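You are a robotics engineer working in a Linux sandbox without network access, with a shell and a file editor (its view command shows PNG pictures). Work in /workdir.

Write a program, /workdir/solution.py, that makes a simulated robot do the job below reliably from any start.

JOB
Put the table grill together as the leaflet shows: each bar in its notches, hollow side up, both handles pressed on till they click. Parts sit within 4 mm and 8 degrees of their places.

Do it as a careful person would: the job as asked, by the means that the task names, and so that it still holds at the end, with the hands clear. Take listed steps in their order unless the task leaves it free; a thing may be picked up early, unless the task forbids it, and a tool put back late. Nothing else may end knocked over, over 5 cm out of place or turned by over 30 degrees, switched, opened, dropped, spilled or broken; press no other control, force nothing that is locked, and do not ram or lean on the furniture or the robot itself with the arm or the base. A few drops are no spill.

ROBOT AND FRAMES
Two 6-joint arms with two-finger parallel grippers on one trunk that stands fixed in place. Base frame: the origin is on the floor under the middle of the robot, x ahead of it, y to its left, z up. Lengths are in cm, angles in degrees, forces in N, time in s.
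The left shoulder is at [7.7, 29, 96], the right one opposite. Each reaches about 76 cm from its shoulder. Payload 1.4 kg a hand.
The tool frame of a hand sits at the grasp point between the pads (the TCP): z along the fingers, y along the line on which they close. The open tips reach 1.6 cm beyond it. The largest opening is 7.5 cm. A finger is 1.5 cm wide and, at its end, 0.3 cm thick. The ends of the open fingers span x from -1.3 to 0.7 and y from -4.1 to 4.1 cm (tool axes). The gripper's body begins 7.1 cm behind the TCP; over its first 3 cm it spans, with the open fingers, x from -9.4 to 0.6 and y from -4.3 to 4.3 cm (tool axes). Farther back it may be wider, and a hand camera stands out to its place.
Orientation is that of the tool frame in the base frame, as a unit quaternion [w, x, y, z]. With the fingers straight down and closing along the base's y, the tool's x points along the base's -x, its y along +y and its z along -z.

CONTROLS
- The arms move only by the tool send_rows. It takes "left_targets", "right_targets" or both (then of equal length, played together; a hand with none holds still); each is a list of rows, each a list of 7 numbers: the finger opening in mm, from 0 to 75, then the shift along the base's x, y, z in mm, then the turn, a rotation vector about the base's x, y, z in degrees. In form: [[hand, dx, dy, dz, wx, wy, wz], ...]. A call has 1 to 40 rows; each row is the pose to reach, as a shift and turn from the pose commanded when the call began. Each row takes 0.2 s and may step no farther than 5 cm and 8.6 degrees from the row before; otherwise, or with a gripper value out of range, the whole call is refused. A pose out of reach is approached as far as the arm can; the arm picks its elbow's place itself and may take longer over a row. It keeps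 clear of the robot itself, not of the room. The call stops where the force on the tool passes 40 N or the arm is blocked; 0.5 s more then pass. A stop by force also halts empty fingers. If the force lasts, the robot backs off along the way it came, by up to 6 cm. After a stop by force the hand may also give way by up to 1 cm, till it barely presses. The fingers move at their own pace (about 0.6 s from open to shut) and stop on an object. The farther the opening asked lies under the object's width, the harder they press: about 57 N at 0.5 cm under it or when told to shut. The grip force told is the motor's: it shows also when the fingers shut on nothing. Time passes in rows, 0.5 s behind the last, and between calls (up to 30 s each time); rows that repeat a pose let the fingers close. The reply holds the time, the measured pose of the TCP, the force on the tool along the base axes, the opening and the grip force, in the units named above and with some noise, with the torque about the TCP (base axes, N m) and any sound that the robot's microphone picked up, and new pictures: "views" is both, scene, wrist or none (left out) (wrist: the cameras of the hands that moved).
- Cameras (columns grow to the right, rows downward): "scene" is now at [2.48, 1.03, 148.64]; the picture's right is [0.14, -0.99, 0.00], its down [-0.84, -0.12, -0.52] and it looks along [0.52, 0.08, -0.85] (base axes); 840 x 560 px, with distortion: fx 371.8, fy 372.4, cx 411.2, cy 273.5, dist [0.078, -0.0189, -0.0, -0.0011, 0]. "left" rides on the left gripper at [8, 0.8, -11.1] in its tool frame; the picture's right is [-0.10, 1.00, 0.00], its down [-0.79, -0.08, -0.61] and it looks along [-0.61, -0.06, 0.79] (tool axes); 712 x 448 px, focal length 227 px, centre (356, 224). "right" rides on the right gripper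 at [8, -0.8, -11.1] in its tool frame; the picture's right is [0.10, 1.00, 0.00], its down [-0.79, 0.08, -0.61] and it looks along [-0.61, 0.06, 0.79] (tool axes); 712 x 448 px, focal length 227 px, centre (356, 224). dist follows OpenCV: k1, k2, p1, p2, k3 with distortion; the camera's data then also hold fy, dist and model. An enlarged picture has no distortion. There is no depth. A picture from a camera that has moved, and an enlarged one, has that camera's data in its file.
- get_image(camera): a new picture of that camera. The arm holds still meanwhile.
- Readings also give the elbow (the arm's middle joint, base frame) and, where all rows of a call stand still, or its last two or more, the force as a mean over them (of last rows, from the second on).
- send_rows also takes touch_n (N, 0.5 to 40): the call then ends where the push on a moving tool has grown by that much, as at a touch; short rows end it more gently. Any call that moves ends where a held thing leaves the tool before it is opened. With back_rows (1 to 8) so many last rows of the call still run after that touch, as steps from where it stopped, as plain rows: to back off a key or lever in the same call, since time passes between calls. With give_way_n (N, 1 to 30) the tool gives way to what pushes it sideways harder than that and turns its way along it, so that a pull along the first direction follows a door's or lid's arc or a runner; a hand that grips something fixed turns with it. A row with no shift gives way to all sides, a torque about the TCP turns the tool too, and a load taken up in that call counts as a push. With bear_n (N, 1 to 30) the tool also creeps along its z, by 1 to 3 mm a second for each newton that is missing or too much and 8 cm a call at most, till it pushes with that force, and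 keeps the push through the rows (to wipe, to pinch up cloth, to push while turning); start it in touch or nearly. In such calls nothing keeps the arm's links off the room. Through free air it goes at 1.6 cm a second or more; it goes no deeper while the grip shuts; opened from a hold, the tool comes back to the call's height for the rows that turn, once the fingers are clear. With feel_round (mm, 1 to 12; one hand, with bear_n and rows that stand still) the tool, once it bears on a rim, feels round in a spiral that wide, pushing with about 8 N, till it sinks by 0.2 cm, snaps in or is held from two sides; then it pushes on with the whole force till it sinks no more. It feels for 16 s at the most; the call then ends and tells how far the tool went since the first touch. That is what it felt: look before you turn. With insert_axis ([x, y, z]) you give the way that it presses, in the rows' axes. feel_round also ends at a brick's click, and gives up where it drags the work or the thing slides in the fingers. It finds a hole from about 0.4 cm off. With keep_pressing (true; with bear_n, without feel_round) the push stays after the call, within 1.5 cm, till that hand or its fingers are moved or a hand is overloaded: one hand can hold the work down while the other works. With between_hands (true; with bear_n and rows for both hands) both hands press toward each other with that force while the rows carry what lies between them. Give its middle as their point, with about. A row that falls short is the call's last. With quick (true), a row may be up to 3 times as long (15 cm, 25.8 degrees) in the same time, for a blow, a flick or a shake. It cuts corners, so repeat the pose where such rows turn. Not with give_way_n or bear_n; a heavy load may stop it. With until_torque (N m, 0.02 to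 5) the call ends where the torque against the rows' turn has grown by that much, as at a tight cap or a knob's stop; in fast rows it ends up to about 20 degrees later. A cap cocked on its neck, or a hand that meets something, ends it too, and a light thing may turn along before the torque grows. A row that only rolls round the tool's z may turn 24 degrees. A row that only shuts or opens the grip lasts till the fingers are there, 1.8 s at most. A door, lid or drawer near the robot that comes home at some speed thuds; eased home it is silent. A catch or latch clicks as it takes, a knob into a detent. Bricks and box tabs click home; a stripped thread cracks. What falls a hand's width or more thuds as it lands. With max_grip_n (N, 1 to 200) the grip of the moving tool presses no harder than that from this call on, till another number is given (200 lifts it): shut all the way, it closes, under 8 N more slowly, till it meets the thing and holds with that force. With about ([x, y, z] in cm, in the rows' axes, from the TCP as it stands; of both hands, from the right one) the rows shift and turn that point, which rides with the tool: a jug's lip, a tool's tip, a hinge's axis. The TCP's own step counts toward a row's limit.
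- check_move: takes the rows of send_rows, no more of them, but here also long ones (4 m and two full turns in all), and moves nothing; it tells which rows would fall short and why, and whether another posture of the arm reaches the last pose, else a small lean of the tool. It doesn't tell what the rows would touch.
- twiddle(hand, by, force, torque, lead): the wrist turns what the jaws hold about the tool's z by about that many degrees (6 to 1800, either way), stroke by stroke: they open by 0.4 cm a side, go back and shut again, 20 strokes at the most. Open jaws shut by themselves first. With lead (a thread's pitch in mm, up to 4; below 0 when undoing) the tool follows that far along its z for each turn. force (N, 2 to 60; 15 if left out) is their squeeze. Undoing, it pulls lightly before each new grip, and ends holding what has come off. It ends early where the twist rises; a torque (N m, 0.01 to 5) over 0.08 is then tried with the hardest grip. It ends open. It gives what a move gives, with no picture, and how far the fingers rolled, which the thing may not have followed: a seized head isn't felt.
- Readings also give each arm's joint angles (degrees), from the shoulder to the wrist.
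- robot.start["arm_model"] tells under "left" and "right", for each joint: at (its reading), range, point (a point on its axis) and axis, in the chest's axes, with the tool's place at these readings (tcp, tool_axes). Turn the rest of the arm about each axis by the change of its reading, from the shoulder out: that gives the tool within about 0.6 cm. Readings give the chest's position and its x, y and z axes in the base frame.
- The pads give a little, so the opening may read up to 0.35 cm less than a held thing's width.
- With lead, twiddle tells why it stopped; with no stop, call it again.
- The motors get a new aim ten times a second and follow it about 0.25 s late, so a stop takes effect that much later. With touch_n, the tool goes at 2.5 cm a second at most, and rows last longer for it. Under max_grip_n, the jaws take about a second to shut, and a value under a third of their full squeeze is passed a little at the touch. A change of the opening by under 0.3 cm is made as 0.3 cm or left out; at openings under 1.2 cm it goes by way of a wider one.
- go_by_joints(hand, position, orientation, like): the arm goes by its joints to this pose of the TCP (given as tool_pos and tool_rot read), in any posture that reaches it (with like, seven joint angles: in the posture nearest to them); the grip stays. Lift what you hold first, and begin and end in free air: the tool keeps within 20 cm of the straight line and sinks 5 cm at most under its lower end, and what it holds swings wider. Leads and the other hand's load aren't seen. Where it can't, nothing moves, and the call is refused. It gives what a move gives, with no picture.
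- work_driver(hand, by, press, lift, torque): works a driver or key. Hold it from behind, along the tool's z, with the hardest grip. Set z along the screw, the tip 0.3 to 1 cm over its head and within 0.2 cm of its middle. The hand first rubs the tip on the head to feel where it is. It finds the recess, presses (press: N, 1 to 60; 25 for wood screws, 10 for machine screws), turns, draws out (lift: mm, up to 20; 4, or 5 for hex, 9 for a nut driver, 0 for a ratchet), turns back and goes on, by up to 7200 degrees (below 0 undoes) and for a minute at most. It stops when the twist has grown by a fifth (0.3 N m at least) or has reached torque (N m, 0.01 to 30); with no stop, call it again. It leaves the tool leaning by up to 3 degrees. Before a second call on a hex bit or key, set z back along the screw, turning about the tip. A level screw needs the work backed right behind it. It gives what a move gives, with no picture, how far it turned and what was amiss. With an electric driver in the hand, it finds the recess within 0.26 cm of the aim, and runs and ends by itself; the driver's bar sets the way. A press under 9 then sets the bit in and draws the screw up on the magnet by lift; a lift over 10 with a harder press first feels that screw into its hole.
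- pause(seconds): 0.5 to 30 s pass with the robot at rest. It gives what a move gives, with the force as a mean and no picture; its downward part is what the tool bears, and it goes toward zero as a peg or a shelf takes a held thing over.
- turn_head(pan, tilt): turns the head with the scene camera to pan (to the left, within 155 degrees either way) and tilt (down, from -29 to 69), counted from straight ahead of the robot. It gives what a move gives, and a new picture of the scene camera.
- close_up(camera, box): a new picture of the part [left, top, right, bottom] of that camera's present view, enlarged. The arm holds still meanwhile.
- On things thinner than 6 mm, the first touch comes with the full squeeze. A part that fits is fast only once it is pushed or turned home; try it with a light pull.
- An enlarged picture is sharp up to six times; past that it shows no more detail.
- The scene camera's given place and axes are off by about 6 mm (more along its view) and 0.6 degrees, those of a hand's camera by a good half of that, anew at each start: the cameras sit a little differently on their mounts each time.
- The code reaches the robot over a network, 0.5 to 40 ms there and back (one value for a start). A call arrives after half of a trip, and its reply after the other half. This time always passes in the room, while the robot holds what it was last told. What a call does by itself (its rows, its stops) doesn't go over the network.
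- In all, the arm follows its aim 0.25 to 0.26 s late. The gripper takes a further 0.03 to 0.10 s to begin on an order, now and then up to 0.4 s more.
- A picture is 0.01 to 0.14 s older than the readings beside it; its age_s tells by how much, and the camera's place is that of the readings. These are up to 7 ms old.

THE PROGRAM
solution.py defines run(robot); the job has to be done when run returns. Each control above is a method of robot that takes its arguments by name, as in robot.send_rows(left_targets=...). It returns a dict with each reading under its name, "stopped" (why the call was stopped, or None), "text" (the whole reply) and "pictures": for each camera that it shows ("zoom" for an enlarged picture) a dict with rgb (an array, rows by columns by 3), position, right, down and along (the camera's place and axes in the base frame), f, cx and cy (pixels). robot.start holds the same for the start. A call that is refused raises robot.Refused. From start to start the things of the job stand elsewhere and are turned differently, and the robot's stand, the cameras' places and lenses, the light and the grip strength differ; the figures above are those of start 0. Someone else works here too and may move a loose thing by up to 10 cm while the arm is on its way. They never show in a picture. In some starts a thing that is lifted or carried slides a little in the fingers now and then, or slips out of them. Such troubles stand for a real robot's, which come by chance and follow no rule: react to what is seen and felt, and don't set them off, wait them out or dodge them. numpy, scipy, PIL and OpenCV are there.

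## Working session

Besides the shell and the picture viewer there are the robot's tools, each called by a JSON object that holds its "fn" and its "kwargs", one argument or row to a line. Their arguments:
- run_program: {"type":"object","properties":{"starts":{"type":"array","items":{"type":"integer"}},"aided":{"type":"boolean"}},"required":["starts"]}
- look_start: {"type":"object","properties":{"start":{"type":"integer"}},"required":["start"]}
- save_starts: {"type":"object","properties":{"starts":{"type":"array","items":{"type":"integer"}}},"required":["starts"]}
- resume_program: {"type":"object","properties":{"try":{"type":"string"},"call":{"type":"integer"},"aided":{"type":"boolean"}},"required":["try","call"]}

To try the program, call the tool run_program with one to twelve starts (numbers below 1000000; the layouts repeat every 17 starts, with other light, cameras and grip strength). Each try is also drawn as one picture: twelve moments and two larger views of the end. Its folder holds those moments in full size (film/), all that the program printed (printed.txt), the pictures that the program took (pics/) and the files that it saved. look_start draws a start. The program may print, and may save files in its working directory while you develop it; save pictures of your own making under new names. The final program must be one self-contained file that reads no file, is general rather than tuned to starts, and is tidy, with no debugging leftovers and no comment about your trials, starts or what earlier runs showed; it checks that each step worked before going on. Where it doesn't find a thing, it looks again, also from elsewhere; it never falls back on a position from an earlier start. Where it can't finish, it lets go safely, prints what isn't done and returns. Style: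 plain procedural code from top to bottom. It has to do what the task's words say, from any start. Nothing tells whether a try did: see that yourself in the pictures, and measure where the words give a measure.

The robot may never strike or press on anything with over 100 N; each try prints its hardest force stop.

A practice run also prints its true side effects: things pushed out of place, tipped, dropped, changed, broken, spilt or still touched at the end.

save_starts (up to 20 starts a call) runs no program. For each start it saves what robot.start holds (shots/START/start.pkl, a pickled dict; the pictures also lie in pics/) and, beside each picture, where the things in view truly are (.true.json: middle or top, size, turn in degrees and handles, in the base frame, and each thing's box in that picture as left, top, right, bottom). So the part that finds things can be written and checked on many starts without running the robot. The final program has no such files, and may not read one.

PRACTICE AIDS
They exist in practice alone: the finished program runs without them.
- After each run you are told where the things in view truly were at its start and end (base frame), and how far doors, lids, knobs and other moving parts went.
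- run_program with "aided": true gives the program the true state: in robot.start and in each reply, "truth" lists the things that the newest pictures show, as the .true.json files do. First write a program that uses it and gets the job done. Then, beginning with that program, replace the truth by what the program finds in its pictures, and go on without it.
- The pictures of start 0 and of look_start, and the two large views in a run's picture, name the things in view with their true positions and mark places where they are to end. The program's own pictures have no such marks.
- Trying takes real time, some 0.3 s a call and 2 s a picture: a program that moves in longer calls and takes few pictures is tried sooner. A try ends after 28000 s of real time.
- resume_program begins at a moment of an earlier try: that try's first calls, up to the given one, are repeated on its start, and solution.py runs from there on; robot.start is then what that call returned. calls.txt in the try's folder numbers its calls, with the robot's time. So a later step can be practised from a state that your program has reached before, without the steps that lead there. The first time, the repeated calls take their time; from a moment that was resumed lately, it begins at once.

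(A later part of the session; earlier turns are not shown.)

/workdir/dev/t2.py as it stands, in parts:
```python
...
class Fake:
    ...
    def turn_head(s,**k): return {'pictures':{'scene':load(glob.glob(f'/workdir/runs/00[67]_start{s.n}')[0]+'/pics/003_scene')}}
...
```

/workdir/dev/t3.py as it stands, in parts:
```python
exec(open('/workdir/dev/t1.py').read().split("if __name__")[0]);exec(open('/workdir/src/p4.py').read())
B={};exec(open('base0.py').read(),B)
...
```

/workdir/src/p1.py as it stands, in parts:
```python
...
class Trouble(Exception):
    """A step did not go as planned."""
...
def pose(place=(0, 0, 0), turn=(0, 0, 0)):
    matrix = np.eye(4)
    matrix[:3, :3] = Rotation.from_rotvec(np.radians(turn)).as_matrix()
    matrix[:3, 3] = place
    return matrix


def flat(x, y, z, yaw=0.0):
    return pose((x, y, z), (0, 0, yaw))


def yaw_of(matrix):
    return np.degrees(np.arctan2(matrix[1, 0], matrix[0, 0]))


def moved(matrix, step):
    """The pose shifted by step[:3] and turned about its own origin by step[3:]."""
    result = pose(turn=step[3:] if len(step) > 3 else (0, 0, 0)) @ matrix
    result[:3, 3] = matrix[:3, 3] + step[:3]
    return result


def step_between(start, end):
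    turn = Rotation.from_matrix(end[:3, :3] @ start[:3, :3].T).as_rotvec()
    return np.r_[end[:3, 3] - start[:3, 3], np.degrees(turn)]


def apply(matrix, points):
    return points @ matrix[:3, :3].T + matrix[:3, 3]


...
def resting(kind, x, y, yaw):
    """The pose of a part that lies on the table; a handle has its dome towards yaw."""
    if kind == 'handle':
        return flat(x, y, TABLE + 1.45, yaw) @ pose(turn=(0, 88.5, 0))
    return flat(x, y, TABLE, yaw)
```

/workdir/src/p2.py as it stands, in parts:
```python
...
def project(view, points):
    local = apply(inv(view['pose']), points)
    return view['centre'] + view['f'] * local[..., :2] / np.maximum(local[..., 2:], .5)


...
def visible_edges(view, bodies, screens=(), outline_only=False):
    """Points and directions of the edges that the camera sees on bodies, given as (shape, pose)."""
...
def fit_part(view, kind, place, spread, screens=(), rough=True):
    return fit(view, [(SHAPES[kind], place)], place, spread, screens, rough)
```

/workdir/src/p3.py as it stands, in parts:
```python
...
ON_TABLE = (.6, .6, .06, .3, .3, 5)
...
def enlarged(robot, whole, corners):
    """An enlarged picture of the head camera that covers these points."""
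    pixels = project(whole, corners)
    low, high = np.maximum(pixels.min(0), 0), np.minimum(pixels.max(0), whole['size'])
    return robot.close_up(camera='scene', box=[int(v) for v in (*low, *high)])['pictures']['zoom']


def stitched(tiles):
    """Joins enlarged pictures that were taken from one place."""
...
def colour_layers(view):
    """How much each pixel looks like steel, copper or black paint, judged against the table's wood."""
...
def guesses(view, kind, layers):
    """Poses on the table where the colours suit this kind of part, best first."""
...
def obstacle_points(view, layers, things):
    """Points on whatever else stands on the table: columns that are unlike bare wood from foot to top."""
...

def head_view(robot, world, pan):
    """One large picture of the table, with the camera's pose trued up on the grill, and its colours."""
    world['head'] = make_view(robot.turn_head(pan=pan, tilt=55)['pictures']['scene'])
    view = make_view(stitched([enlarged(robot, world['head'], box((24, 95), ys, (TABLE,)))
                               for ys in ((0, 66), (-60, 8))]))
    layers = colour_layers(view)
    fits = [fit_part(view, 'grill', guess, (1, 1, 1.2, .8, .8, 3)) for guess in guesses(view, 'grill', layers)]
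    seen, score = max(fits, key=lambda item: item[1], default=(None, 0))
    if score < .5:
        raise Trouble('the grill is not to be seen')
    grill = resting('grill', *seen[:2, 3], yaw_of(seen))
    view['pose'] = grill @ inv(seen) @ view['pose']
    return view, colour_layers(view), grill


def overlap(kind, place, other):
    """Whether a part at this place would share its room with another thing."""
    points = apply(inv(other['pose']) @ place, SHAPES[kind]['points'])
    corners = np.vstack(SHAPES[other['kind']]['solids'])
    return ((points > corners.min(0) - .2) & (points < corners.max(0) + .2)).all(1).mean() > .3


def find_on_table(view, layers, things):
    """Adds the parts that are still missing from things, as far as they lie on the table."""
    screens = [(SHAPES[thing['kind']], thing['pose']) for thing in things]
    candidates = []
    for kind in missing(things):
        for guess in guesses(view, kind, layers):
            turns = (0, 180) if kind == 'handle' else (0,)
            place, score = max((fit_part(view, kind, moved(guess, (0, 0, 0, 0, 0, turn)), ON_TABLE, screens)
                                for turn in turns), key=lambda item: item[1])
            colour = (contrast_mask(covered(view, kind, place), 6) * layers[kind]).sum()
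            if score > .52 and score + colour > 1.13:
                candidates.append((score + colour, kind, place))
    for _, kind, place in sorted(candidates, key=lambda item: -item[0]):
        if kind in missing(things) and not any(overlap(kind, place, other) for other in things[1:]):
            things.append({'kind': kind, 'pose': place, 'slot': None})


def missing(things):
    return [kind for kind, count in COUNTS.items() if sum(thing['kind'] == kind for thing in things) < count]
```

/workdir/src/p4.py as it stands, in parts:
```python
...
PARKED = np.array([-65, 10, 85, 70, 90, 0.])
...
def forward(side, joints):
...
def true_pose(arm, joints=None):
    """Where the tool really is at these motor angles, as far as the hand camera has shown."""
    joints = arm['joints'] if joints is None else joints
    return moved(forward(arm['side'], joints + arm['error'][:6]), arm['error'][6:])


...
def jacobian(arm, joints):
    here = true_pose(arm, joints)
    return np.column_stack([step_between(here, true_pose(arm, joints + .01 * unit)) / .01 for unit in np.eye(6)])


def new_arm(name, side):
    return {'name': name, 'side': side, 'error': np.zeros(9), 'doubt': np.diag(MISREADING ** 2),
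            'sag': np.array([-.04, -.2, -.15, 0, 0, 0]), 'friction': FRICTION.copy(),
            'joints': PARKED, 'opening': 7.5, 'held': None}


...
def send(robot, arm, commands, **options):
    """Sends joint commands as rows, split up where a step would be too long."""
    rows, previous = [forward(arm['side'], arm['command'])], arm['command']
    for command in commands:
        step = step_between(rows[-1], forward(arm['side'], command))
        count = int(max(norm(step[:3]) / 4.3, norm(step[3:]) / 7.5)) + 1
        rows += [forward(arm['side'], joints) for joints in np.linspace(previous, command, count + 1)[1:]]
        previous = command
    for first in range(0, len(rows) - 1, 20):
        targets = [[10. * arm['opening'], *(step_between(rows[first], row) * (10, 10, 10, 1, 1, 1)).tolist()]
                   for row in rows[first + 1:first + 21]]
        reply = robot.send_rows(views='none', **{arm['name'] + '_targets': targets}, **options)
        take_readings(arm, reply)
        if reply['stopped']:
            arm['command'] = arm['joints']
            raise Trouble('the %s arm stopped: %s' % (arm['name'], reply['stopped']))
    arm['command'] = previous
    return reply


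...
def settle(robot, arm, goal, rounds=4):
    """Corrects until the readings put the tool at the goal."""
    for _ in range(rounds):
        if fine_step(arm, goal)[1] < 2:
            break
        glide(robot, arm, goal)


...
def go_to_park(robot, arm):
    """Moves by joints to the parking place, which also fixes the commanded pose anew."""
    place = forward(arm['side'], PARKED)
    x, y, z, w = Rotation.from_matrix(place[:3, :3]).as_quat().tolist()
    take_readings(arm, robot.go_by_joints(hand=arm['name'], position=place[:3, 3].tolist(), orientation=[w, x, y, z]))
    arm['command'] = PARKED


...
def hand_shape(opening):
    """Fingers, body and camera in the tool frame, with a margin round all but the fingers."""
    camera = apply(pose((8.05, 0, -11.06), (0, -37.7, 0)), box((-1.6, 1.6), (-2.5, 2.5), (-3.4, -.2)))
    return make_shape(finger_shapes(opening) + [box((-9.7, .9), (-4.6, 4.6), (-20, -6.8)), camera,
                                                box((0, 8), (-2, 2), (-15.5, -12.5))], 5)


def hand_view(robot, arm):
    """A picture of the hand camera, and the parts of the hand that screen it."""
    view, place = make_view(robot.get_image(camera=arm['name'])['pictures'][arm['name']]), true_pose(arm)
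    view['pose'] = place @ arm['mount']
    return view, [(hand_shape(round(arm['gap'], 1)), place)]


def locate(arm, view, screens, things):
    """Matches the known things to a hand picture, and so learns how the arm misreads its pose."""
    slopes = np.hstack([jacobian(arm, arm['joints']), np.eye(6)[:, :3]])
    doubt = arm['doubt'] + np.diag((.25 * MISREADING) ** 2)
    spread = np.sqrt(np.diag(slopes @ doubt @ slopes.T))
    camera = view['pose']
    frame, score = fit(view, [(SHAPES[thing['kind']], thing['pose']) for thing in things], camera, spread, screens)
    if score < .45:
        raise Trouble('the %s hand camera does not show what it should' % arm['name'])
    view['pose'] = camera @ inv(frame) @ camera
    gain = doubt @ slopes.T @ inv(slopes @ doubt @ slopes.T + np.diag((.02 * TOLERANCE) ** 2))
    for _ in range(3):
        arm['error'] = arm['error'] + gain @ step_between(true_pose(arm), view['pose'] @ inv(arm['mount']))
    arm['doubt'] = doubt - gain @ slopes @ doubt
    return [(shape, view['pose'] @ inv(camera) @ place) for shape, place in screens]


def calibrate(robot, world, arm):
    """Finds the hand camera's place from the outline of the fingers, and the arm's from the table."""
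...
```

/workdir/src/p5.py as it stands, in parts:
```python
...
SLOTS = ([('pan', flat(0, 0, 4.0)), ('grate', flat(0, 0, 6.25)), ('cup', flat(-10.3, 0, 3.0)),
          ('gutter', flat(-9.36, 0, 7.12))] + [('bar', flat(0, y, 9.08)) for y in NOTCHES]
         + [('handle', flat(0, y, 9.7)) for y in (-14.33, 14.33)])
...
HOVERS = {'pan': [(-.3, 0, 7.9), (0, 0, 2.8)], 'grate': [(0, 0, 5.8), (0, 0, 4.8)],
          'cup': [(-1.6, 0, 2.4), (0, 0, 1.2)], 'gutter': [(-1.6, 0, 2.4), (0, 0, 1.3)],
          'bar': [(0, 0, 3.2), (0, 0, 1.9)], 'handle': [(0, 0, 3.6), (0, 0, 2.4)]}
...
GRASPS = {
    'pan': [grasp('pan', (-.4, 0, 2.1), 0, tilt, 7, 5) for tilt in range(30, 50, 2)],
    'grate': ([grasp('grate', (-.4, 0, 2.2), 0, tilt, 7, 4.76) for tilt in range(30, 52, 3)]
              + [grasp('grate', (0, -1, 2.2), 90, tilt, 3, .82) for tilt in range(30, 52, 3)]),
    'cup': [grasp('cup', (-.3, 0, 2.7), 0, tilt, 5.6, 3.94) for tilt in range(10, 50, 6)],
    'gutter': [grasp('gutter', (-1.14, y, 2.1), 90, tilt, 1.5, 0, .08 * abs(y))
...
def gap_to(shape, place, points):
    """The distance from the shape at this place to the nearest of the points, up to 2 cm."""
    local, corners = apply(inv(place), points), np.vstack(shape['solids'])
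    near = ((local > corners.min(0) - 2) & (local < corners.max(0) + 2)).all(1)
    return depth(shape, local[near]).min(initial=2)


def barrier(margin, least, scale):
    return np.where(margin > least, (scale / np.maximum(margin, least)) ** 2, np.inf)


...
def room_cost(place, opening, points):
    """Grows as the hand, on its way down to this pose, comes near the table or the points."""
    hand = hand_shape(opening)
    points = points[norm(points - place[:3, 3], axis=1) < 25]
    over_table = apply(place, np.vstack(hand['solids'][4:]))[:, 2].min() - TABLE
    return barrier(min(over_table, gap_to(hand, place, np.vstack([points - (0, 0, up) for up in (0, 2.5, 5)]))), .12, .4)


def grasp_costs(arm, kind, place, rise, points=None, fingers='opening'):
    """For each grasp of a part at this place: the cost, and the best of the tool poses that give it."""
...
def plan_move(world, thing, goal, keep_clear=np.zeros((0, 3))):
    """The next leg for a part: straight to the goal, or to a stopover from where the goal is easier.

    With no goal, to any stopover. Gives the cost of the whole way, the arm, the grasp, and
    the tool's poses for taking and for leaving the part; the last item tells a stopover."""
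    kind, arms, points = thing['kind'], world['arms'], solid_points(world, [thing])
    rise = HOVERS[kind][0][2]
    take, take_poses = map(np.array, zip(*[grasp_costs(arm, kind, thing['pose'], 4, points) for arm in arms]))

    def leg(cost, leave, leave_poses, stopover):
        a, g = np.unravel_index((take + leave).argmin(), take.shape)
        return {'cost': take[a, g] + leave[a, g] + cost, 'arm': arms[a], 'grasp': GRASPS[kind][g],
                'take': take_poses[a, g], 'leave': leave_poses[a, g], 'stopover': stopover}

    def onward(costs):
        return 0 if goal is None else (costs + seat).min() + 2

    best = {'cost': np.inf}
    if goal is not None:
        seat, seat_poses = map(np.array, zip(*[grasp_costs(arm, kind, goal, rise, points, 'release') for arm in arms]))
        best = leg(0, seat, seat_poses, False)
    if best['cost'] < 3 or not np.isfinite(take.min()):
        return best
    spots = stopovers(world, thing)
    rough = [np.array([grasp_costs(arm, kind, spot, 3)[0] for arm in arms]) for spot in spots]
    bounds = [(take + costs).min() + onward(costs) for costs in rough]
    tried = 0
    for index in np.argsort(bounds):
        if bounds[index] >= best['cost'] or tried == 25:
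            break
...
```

View /workdir/pics/o1.png

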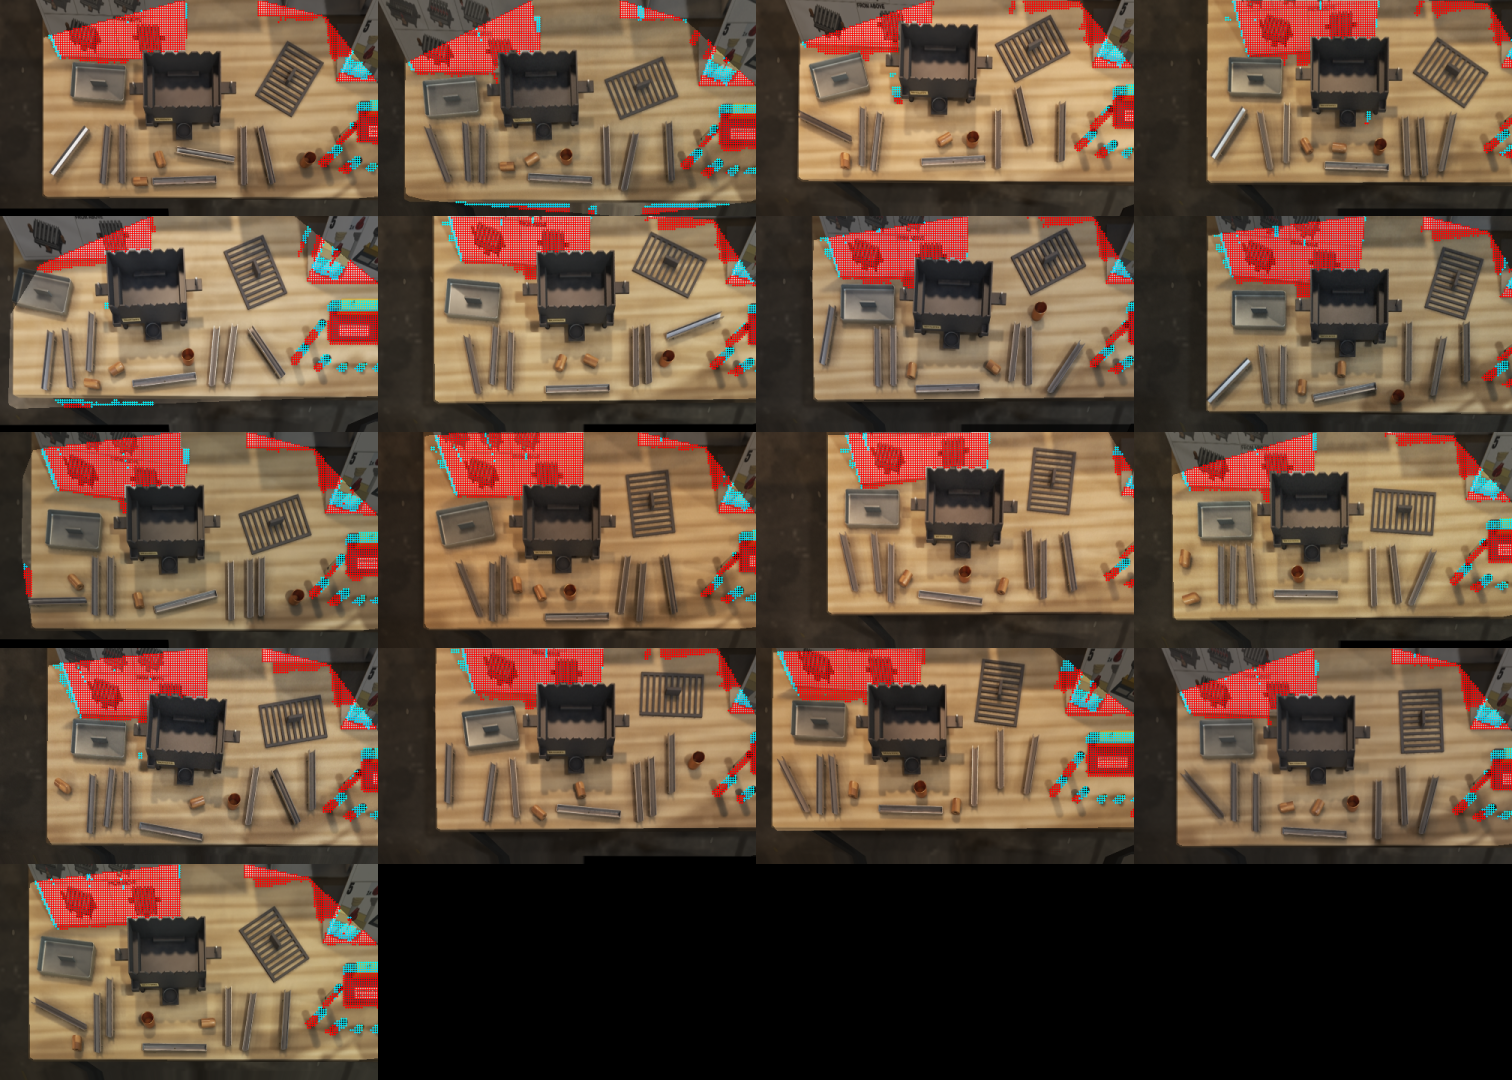

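```bash
cd /workdir; python - <<'EOF'
import re
s=open('src/p3.py').read()
old=s[s.index("def head_view"):s.index("def overlap")]
new='''def bodies_of(things):
    return [(SHAPES[thing['kind']], thing['pose']) for thing in things]


def assembly(world):
    """The grill and the parts that sit in it."""
    return [thing for thing in world['things'] if thing['kind'] == 'grill' or thing['slot'] is not None]


def head_view(robot, world, pan):
    """One large picture of the table, with the camera's pose trued up on the grill, and the grill's pose."""
    world['head'] = make_view(robot.turn_head(pan=pan, tilt=55)['pictures']['scene'])
    view = make_view(stitched([enlarged(robot, world['head'], box((24, 95), ys, (TABLE,)))
                               for ys in ((0, 66), (-60, 8))]))
    known, bodies = world['things'][0]['pose'], bodies_of(assembly(world))
    fits = [fit(view, [(shape, guess @ inv(known) @ place) for shape, place in bodies], guess, (1, 1, 1.2, .8, .8, 3))
            for guess in [known, *guesses(view, 'grill', colour_layers(view))]]
    seen, score = max(fits, key=lambda item: item[1])
    if score < .5:
        raise Trouble('the grill is not to be seen')
    grill = resting('grill', *seen[:2, 3], yaw_of(seen))
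    view['pose'] = grill @ inv(seen) @ view['pose']
    return view, grill


'''
s=s.replace(old,new)
s=s.replace("    screens = [(SHAPES[thing['kind']], thing['pose']) for thing in things]\n","    screens = bodies_of(things)\n")
s=s.replace("things.append({'kind': kind, 'pose': place, 'slot': None})","things.append(new_thing(kind, place))")
s=s.replace("def bodies_of(things):","def new_thing(kind, place):\n    return {'kind': kind, 'pose': place, 'slot': None}\n\n\ndef bodies_of(things):")
open('src/p3.py','w').write(s)
s=open('src/p4.py').read()
s=s.replace("fit(view, [(SHAPES[thing['kind']], thing['pose']) for thing in things], camera, spread, screens)","fit(view, bodies_of(things), camera, spread, screens)")
s=s.replace("'opening': 7.5, 'held': None}","'opening': 7.5, 'load': None, 'parked': False}")
s=s.replace("    rows, previous = [forward(arm['side'], arm['command'])], arm['command']\n","    rows, previous = [forward(arm['side'], arm['command'])], arm['command']\n    arm['parked'] = False\n")
s=s.replace("    arm['command'] = PARKED\n","    arm.update(command=PARKED, parked=True)\n")
open('src/p4.py','w').write(s)
s=open('src/p5.py').read()
s=s.replace('''    take, take_poses = map(np.array, zip(*[grasp_costs(arm, kind, thing['pose'], 4, points) for arm in arms]))
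''','''    take, take_poses = map(np.array, zip(*[grasp_costs(arm, kind, thing['pose'], 4, points) for arm in arms]))
    if any(arm['load'] for arm in arms):
        take = np.array([[0 if arm['load'] and arm['grasp'] is option else np.inf for option in GRASPS[kind]]
                         for arm in arms])
''')
s=s.replace("return barrier(min(over_table, gap_to(hand, place, np.vstack([points - (0, 0, up) for up in (0, 2.5, 5)]))), .12, .4)",
"gap = gap_to(hand, place, np.vstack([points - (0, 0, up) for up in (0, 2.5, 5)]))\n    return barrier(min(over_table, gap), .12, .4)")
s=s.replace("    if best['cost'] < 3 or not np.isfinite(take.min()):","    if best['cost'] < 9 or not np.isfinite(take.min()):")
open('src/p5.py','w').write(s)
EOF
cat > src/p6.py <<'EOF'
# ---------------------------------------------------------------- taking and placing

IN_HAND = (.4, .4, .4, 3, 3, 3)
STIFFNESS = np.array([80, 80, 80, 10, 10, 10.])  # of the joints, in N m per radian


def raised(place, height):
    return moved(place, (0, 0, height))


def resting_things(world):
    return [thing for thing in world['things'] if not any(thing is arm['load'] for arm in world['arms'])]


def cruising(world, arm, place):
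    """The tool pose, raised until the hand and its load pass over everything."""
    points = np.vstack(hand_shape(7.5)['solids'])
    if arm['load']:
        points = np.vstack([points, apply(arm['hold'], SHAPES[arm['load']['kind']]['points'])])
    top = max(apply(place, shape['points'])[:, 2].max() for shape, place in bodies_of(resting_things(world)))
    return raised(place, max(top + 2 - apply(place, points)[:, 2].min(), 0))


def approach(robot, world, arm, goal):
    """Up, across and down to the goal."""
    travel(robot, arm, cruising(world, arm, true_pose(arm)), cruising(world, arm, goal), goal)


def park(robot, world, arm):
    if not arm['parked']:
        travel(robot, arm, cruising(world, arm, true_pose(arm)))
        travel(robot, arm, true_pose(arm, PARKED), pace=3.2)
        go_to_park(robot, arm)


def look_at_part(robot, world, arm, thing):
    """Finds a resting part again with the hand camera."""
    view, screens = hand_view(robot, arm)
    screens = locate(arm, view, screens, world['things'])
    screens += bodies_of([other for other in world['things'] if other is not thing])
    place, score = fit_part(view, thing['kind'], thing['pose'], ON_TABLE, screens)
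    if score < .5:
        raise Trouble('the %s is no longer where it was' % thing['kind'])
    thing['pose'] = place


def look_at_load(robot, arm, landmarks):
    """Finds the hand among the landmarks, and the part in the hand. Gives the part's pose."""
    kind = arm['load']['kind']
    view, screens = hand_view(robot, arm)
    *screens, (_, expected) = locate(arm, view, screens + [(SHAPES[kind], true_pose(arm) @ arm['hold'])], landmarks)
    place, score = fit_part(view, kind, expected, IN_HAND, screens + bodies_of(landmarks))
    if score > .5:
        arm['hold'] = arm['hold'] @ inv(expected) @ place
    return true_pose(arm) @ arm['hold']


def pick(robot, world, thing, leg):
    arm, option = leg['arm'], leg['grasp']
    thing['pose'] = leg['take'] @ inv(option['pose'])
    arm['opening'] = option['opening']
    approach(robot, world, arm, raised(leg['take'], 4.2))
    for height in (2.4, 0):
        look_at_part(robot, world, arm, thing)
        goal = thing['pose'] @ option['pose']
        settle(robot, arm, raised(goal, max(height, 2.4)))
    glide(robot, arm, goal)
    settle(robot, arm, goal, 1)
    set_fingers(robot, arm, 0)
    if abs(arm['gap'] - option['width']) > .5:
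        set_fingers(robot, arm, option['opening'])
        raise Trouble('the fingers missed the %s' % thing['kind'])
    thing['slot'] = None
    arm.update(load=thing, grasp=option, hold=inv(true_pose(arm)) @ thing['pose'])
    arm['hold'][1, 3] = inv(option['pose'])[1, 3]


def aim_for(arm, goal):
    """The tool pose that puts the load at the goal; a round part may be turned any way."""
    return goal @ inv(arm['hold'])


def press_home(robot, arm):
    """Pushes straight down, harder and harder, until it clicks."""
    start = arm['command']
    give = np.degrees(jacobian(arm, arm['joints'])[2] * np.degrees(-.01) / STIFFNESS)
    clicked = False
    for force in np.arange(2, 33, 2):
        clicked = 'click' in send(robot, arm, [start + force * give])['text']
        if clicked:
            break
    send(robot, arm, np.linspace(arm['command'], arm['joints'] + arm['sag'], 8))
    return clicked


def put(robot, world, leg, slot):
    arm = leg['arm']
    thing, goal = arm['load'], leg['leave'] @ inv(leg['grasp']['pose'])
    kind = thing['kind']
    if leg['stopover']:
        landmarks, hovers = resting_things(world), [raised(goal, 3), raised(goal, 1.5)]
    else:
        landmarks = assembly(world)
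        hovers = [moved(goal, world['things'][0]['pose'][:3, :3] @ shift) for shift in HOVERS[kind]]
    approach(robot, world, arm, aim_for(arm, raised(hovers[0], 1)))
    look_at_load(robot, arm, landmarks)
    settle(robot, arm, aim_for(arm, raised(hovers[1], hovers[0][2, 3] - hovers[1][2, 3])), 2)
    for _ in range(3):
        for _ in range(4):
            settle(robot, arm, aim_for(arm, hovers[1]))
            miss = step_between(look_at_load(robot, arm, landmarks), hovers[1])
            if norm(miss[:2]) < .13 and norm(miss[3:]) < 2:
                break
        glide(robot, arm, aim_for(arm, raised(goal, -.15)), free=False)
        miss = step_between(look_at_load(robot, arm, landmarks), goal)
        if miss[2] > (-1.5 if kind == 'handle' else -.3):
            break
    else:
        raise Trouble('the %s does not go down into its place' % kind)
    if kind == 'handle' and not leg['stopover']:
        press_home(robot, arm)
        look_at_load(robot, arm, landmarks)
    set_fingers(robot, arm, leg['grasp']['release'])
    thing.update(pose=goal, slot=None if leg['stopover'] else slot)
    arm['load'] = None
    glide(robot, arm, raised(true_pose(arm), 3))


# ---------------------------------------------------------------- the job

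def survey(robot, world):
    """Finds everything anew, with both arms out of the way."""
    for arm in world['arms']:
        park(robot, world, arm)
    view, grill = head_view(robot, world, 0)
    layers = colour_layers(view)
    shift = grill @ inv(world['things'][0]['pose'])
    things = [thing for thing in resting_things(world) if thing['kind'] == 'grill' or thing['pose'][2, 3] > TABLE + 2.5]
    for thing in things:
        thing['pose'] = shift @ thing['pose']
    for thing in things[1:]:
        screens = bodies_of([other for other in things if other is not thing])
        place, score = fit_part(view, thing['kind'], thing['pose'], (.5, .5, .1, 1, 1, 4), screens)
        if thing['slot'] is None and score > .5:
            thing['pose'] = place
    for arm in world['arms']:
        if arm['load']:
            arm['load']['pose'] = true_pose(arm) @ arm['hold']
            things.append(arm['load'])
    find_on_table(view, layers, things)
    world.update(things=things, table=layers['table'], obstacles=obstacle_points(view, layers, things))


def face_handle(robot, world, thing):
    """Tells the dome of a lying handle from its bore, in a strongly enlarged picture."""
    view = make_view(enlarged(robot, world['head'], thing['pose'][:3, 3] + box((-6, 6), (-8, 8), (0,))))
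    fits = [fit_part(view, 'handle', moved(thing['pose'], (0, 0, 0, 0, 0, turn)), (1.2, 1.2, .5, .5, .5, 5))
            for turn in (0, 180)]
    if fits[1][1] > fits[0][1]:
        thing['pose'] = moved(thing['pose'], (0, 0, 0, 0, 0, 180))


def advance(robot, world, slot):
    """Makes the next move that brings a part nearer to this slot."""
    kind, goal = SLOTS[slot][0], world['things'][0]['pose'] @ SLOTS[slot][1]
    loads = [arm['load'] for arm in world['arms'] if arm['load']]
    loose = [thing for thing in world['things'] if thing['kind'] == kind and thing['slot'] is None]
    for thing in loads or sorted(loose, key=lambda thing: thing['pose'][1, 3]):
        if kind == 'handle' and not loads:
            face_handle(robot, world, thing)
        leg = plan_move(world, thing, goal)
        if np.isfinite(leg['cost']):
            if not loads:
                pick(robot, world, thing, leg)
            return put(robot, world, leg, slot)
    raise Trouble('no way to take a %s' % kind)


def is_done(world, slot):
    return any(thing['slot'] == slot for thing in world['things'])


def get_ready(robot):
    world = {'arms': [new_arm('left', 1), new_arm('right', -1)], 'things': [new_thing('grill', flat(58, 0, TABLE))]}
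    for arm in world['arms']:
        go_to_park(robot, arm)
    survey(robot, world)
    for arm in world['arms']:
        calibrate(robot, world, arm)
        park(robot, world, arm)
    return world


def run(robot):
    world = get_ready(robot)
    for slot in STEPS:
        for _ in range(4):
            try:
                advance(robot, world, slot)
            except Trouble as trouble:
                print(trouble)
                for arm in world['arms']:
                    if arm['load'] and arm['gap'] < arm['grasp']['width'] - .5:
                        arm['load'] = None
            survey(robot, world)
            if is_done(world, slot):
                break
EOF
cat > dev/tail.py <<'EOF'
# ---- practice only
import time as _t, pickle as _pk
_L=open('log.txt','w');_S={'n':0,'view':None,'t0':_t.time(),'t':0,'truth':None}
np.set_printoptions(precision=2,suppress=True,linewidth=200)
def LOG(*a): print('%4d %4d'%(_t.time()-_S['t0'],_S['t']),*a,file=_L,flush=True)
def _name(shape): return next((k for k,v in SHAPES.items() if v is shape),'x')
def _flush():
    v=_S['view']
    if v is not None and v.get('_items'):
        sc=2 if v['size'][0]<900 else 1
        im=np.clip(np.exp(v['image'])-20,0,255);im=(255*(im/255)**.65).astype(np.uint8)[:,:,::-1];im=cv2.resize(im,None,fx=sc,fy=sc,interpolation=cv2.INTER_CUBIC)
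        for px,col in v['_items']:
            for u,w in px: cv2.circle(im,(int(round(((u+.5)*sc-.5)*8)),int(round(((w+.5)*sc-.5)*8))),7,col,-1,cv2.LINE_AA,3)
        cv2.imwrite('v%03d.jpg'%v['_n'],im,[cv2.IMWRITE_JPEG_QUALITY,88])
_mv=make_view
def make_view(p):
    v=_mv(p);v['_n']=_S['n'];v['_items']=[];_S['view']=v;return v
_fit=fit
def fit(view,bodies,frame,spread,screens=(),rough=True,outline_only=False):
    f,s=_fit(view,bodies,frame,spread,screens,rough,outline_only)
    if not _S.get('quiet'):
        ch=f@inv(frame);e=visible_edges(view,[(a,ch@b) for a,b in bodies],screens,outline_only)
        LOG('  v%03d fit'%view['_n'],_name(bodies[0][0]),len(bodies),'%.2f'%s,len(e),step_between(frame,f))
        if s>.3: view['_items'].append((project(view,e[:,:3]),(0,0,255) if _name(bodies[0][0])=='grill' else (0,255,0)));_S['view']=view;_flush()
    return f,s
_fot=find_on_table
def find_on_table(view,layers,things):
    _S['quiet']=1;n=len(things);_fot(view,layers,things);_S['quiet']=0
    view['_items']+=[(project(view,visible_edges(view,bodies_of([t]))[:,:3]),(255,255,0)) for t in things[n:]];_S['view']=view;_flush()
    LOG('table',' '.join('%s(%.0f,%.0f,%.0f)'%(t['kind'][:3],*t['pose'][:2,3],yaw_of(t['pose'])) for t in things[:1]+things[n:]),'MISSING' if missing(things) else '',*missing(things))
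def _desc(T):
    y,l,p=Rotation.from_matrix(T[:3,:3]).as_euler('ZXY',degrees=True);return '(%.1f %.1f %.1f y%d t%d l%d)'%(*T[:3,3],round(y),round(180-p%360),round(l))
_pm=plan_move
def plan_move(world,thing,goal,*a):
    L=_pm(world,thing,goal,*a)
    LOG('PLAN',thing['kind'],'%.1f'%L['cost'],*((L['arm']['name'],_desc(L['take']),_desc(L['leave']),'stopover'*int(L['stopover'])) if np.isfinite(L['cost']) else ()));return L
_gl=glide
def glide(robot,arm,goal,*a,**k):
    b=step_between(true_pose(arm),goal);q=arm['joints'];_gl(robot,arm,goal,*a,**k);LOG('    glide',b,'->',step_between(true_pose(arm),goal),'dq',arm['joints']-q)
_tr=travel
def travel(robot,arm,*w,**k):
    _tr(robot,arm,*w,**k);LOG('   travel',_desc(w[-1]),step_between(true_pose(arm),w[-1]),'q',arm['joints'].round())
_sf=set_fingers
def set_fingers(robot,arm,o):
    r=_sf(robot,arm,o);LOG('  fingers',o,arm['gap'],r[arm['name']+'_grasp_force']);return r
_lo=locate
def locate(arm,*a):
    p=true_pose(arm);r=_lo(arm,*a);LOG('   locate',step_between(p,true_pose(arm)),'err',arm['error']);return r
_print=print
def print(*a,**k):
    _print(*a,**k)
    if 'file' not in k: LOG('PRINT',*a)
class _R:
    def __init__(s,r): s.r=r;s.start=r.start;s.Refused=r.Refused
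    def __getattr__(s,n):
        f=getattr(s.r,n)
        def g(*a,**k):
            r=f(*a,**k);_S['n']+=1;_S['t']=r.get('t',_S['t']);_S['last']=r
            if 'truth' in r and n=='get_image': _S['truth']=r['truth'];_pk.dump(r['truth'],open('t%03d.pkl'%_S['n'],'wb'))
            x=[l for l in r['text'].split('\n') if any(w in l for w in('sound','click','thud','heard'))]
            if x or r.get('stopped'): LOG('  ##',_S['n'],r.get('stopped'),*x)
            if _S.get('verbose') and n=='send_rows':
                h='left' if 'left_targets' in k else 'right';LOG('    ',_S['n'],r[h+'_tool_pos'],r[h+'_ft_force'],r[h+'_joint angles'],r[h+'_opening'])
            return r
        return g
_ph=press_home
def press_home(*a):
    _S['verbose']=1
    try: return _ph(*a)
    finally: _S['verbose']=0
_adv=advance
def advance(robot,world,slot):
    LOG('=== slot',slot,SLOTS[slot][0],'call',_S['n']);_pk.dump(world|{'head':{k:v for k,v in world['head'].items() if k in('pose','f','centre','size')}},open('w%03d.pkl'%_S['n'],'wb'));return _adv(robot,world,slot)
_run=run
def run(robot):
    _run(_R(robot));LOG('END')
EOF
cat > mk.sh <<'EOF'
#!/bin/bash
# usage: mk.sh [extra python lines]
cd /workdir; for f in src/p?.py; do cat $f; echo; echo; done | cat -s > /tmp/a.py; python - <<'P'
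import glob
open('/workdir/solution.py','w').write('\n\n\n'.join(open(f).read().strip('\n') for f in sorted(glob.glob('/workdir/src/p?.py')))+'\n')
P
if [ "$1" != final ]; then cat dev/tail.py >> solution.py; echo -e "$1" >> solution.py; fi
python -m py_compile solution.py && wc -l solution.py
EOF
chmod +x mk.sh; ./mk.sh "STEPS=[0,2,4]"
```

```text
1177 solution.py
```

{"fn": "run_program", "kwargs": {
  "starts": [0,1],
  "aided": true
}}

```text
start 0: the program crashed; ended at 28 s after 15 calls; force stops 0; side effects: none; picture: runs/009_start0/film.png
truly, at the start (base frame, cm): table grill middle [55.8, 4.5, 79.2], turned -89.0 degrees; ash pan middle [64.8, 32.4, 75.1], turned -94.0 degrees; coal grate middle [67.1, -30.3, 75.1], turned 149.0 degrees; grease cup middle [39.5, -35.7, 75.8], turned -177.0 degrees; grease gutter middle [33.0, 4.3, 74.8], turned -88.0 degrees; grill bar middle [41.5, 24.5, 75.0], turned -90.0 degrees; grill bar middle [41.2, 30.0, 75.0], turned -95.0 degrees; grill bar middle [42.1, 41.7, 75.0], turned -127.0 degrees; grill bar middle [41.1, -15.0, 75.0], turned -89.0 degrees; grill bar middle [41.3, -22.3, 75.0], turned -78.0 degrees; grill bar middle [41.1, -2.6, 75.0], turned -9.0 degrees; wooden handle middle [32.5, 18.7, 75.5], turned -87.0 degrees; wooden handle middle [39.5, 12.1, 75.5], turned 17.0 degrees; long mixer tube middle [40.0, -42.0, 77.7], turned -90.0 degrees
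truly, at the end (base frame, cm): table grill middle [55.8, 4.5, 79.2], turned -89.0 degrees; ash pan middle [64.8, 32.4, 75.1], turned -94.0 degrees; coal grate middle [67.1, -30.3, 75.1], turned 149.0 degrees; grease cup middle [39.5, -35.7, 75.8], turned -177.0 degrees; grease gutter middle [33.0, 4.3, 74.8], turned -88.0 degrees; grill bar middle [41.5, 24.5, 75.0], turned -90.0 degrees; grill bar middle [41.2, 30.0, 75.0], turned -95.0 degrees; grill bar middle [42.1, 41.7, 75.0], turned -127.0 degrees; grill bar middle [41.1, -15.0, 75.0], turned -89.0 degrees; grill bar middle [41.3, -22.3, 75.0], turned -78.0 degrees; grill bar middle [41.1, -2.6, 75.0], turned -9.0 degrees; wooden handle middle [32.5, 18.7, 75.5], turned -87.0 degrees; wooden handle middle [39.5, 12.1, 75.5], turned 17.0 degrees; long mixer tube middle [40.0, -42.0, 77.7], turned -90.0 degrees; long mixer tube middle [47.0, -47.0, 77.7], turned -90.0 degrees; short mixer tube middle [38.0, -50.0, 76.5], turned -90.0 degrees
Traceback (most recent call last):
  File "solution.py", line 1176, in run
    _run(_R(robot));LOG('END')
    ~~~~^^^^^^^^^^^
  File "solution.py", line 1088, in run
    world = get_ready(robot)
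  File "solution.py", line 1082, in get_ready
    calibrate(robot, world, arm)
    ~~~~~~~~~^^^^^^^^^^^^^^^^^^^
  File "solution.py", line 732, in calibrate
    locate(arm, view, [(hand_shape(7.5), true_pose(arm))], world['things'])
    ~~~~~~^^^^^^^^^^^^^^^^^^^^^^^^^^^^^^^^^^^^^^^^^^^^^^^^^^^^^^^^^^^^^^^^^
  File "solution.py", line 1148, in locate
    p=true_pose(arm);r=_lo(arm,*a);LOG('   locate',step_between(p,true_pose(arm)),'err',arm['error']);return r
                       ~~~^^^^^^^^
  File "solution.py", line 710, in locate
    raise Trouble('the %s hand camera does not show what it should' % arm['name'])
<run_path>.Trouble: the right hand camera does not show what it should

start 1: the program ran to its end; ended at 224 s after 154 calls; force stops 0; side effects: none; picture: runs/009_start1/film.png
truly, at the start (base frame, cm): table grill middle [56.7, 10.3, 79.2], turned -88.0 degrees; ash pan middle [60.9, 40.4, 75.1], turned -85.0 degrees; coal grate middle [65.1, -22.0, 75.1], turned -68.0 degrees; grease cup middle [41.3, 2.7, 75.8], turned -82.0 degrees; grease gutter middle [34.6, 4.8, 74.8], turned -93.0 degrees; grill bar middle [42.5, 30.1, 75.0], turned -90.0 degrees; grill bar middle [43.2, 35.0, 75.0], turned -87.0 degrees; grill bar middle [42.4, 44.6, 75.0], turned 111.0 degrees; grill bar middle [42.2, -10.4, 75.0], turned -88.0 degrees; grill bar middle [40.2, -17.9, 75.0], turned -102.0 degrees; grill bar middle [43.5, -30.9, 75.0], turned 93.0 degrees; wooden handle middle [38.3, 22.1, 75.5], turned -87.0 degrees; wooden handle middle [40.8, 13.8, 75.5], turned 120.0 degrees; long mixer tube middle [40.0, -37.0, 77.7], turned -90.0 degrees; short mixer tube middle [38.0, -45.0, 76.5], turned -90.0 degrees; long mixer tube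 middle [47.0, -42.0, 77.7], turned -90.0 degrees
truly, at the end (base frame, cm): table grill middle [56.7, 10.2, 79.2], turned -88.0 degrees; ash pan middle [59.3, 10.0, 80.3], turned -94.0 degrees; coal grate middle [65.1, -22.0, 75.1], turned -68.0 degrees; grease cup middle [48.7, 9.9, 78.8], turned 8.0 degrees; grease gutter middle [34.6, 4.8, 74.8], turned -93.0 degrees; grill bar middle [42.5, 30.1, 75.0], turned -90.0 degrees; grill bar middle [43.2, 35.0, 75.0], turned -87.0 degrees; grill bar middle [42.4, 44.6, 75.0], turned 111.0 degrees; grill bar middle [42.2, -10.4, 75.0], turned -88.0 degrees; grill bar middle [40.2, -17.9, 75.0], turned -102.0 degrees; grill bar middle [60.8, 1.4, 84.1], turned 92.0 degrees; wooden handle middle [38.3, 22.1, 75.5], turned -87.0 degrees; wooden handle middle [40.8, 13.8, 75.5], turned 120.0 degrees; brass jet middle [38.0, -59.0, 75.1], turned -90.0 degrees; brass jet middle [38.0, -53.0, 75.1], turned -90.0 degrees; brass jet middle [38.0, -65.0, 75.1], turned -90.0 degrees
the left arm stopped: stopped in row 3 (left hand): the held thing left the tool; the commanded pose is now the measured one
no way to take a pan
no way to take a pan
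no way to take a pan
```

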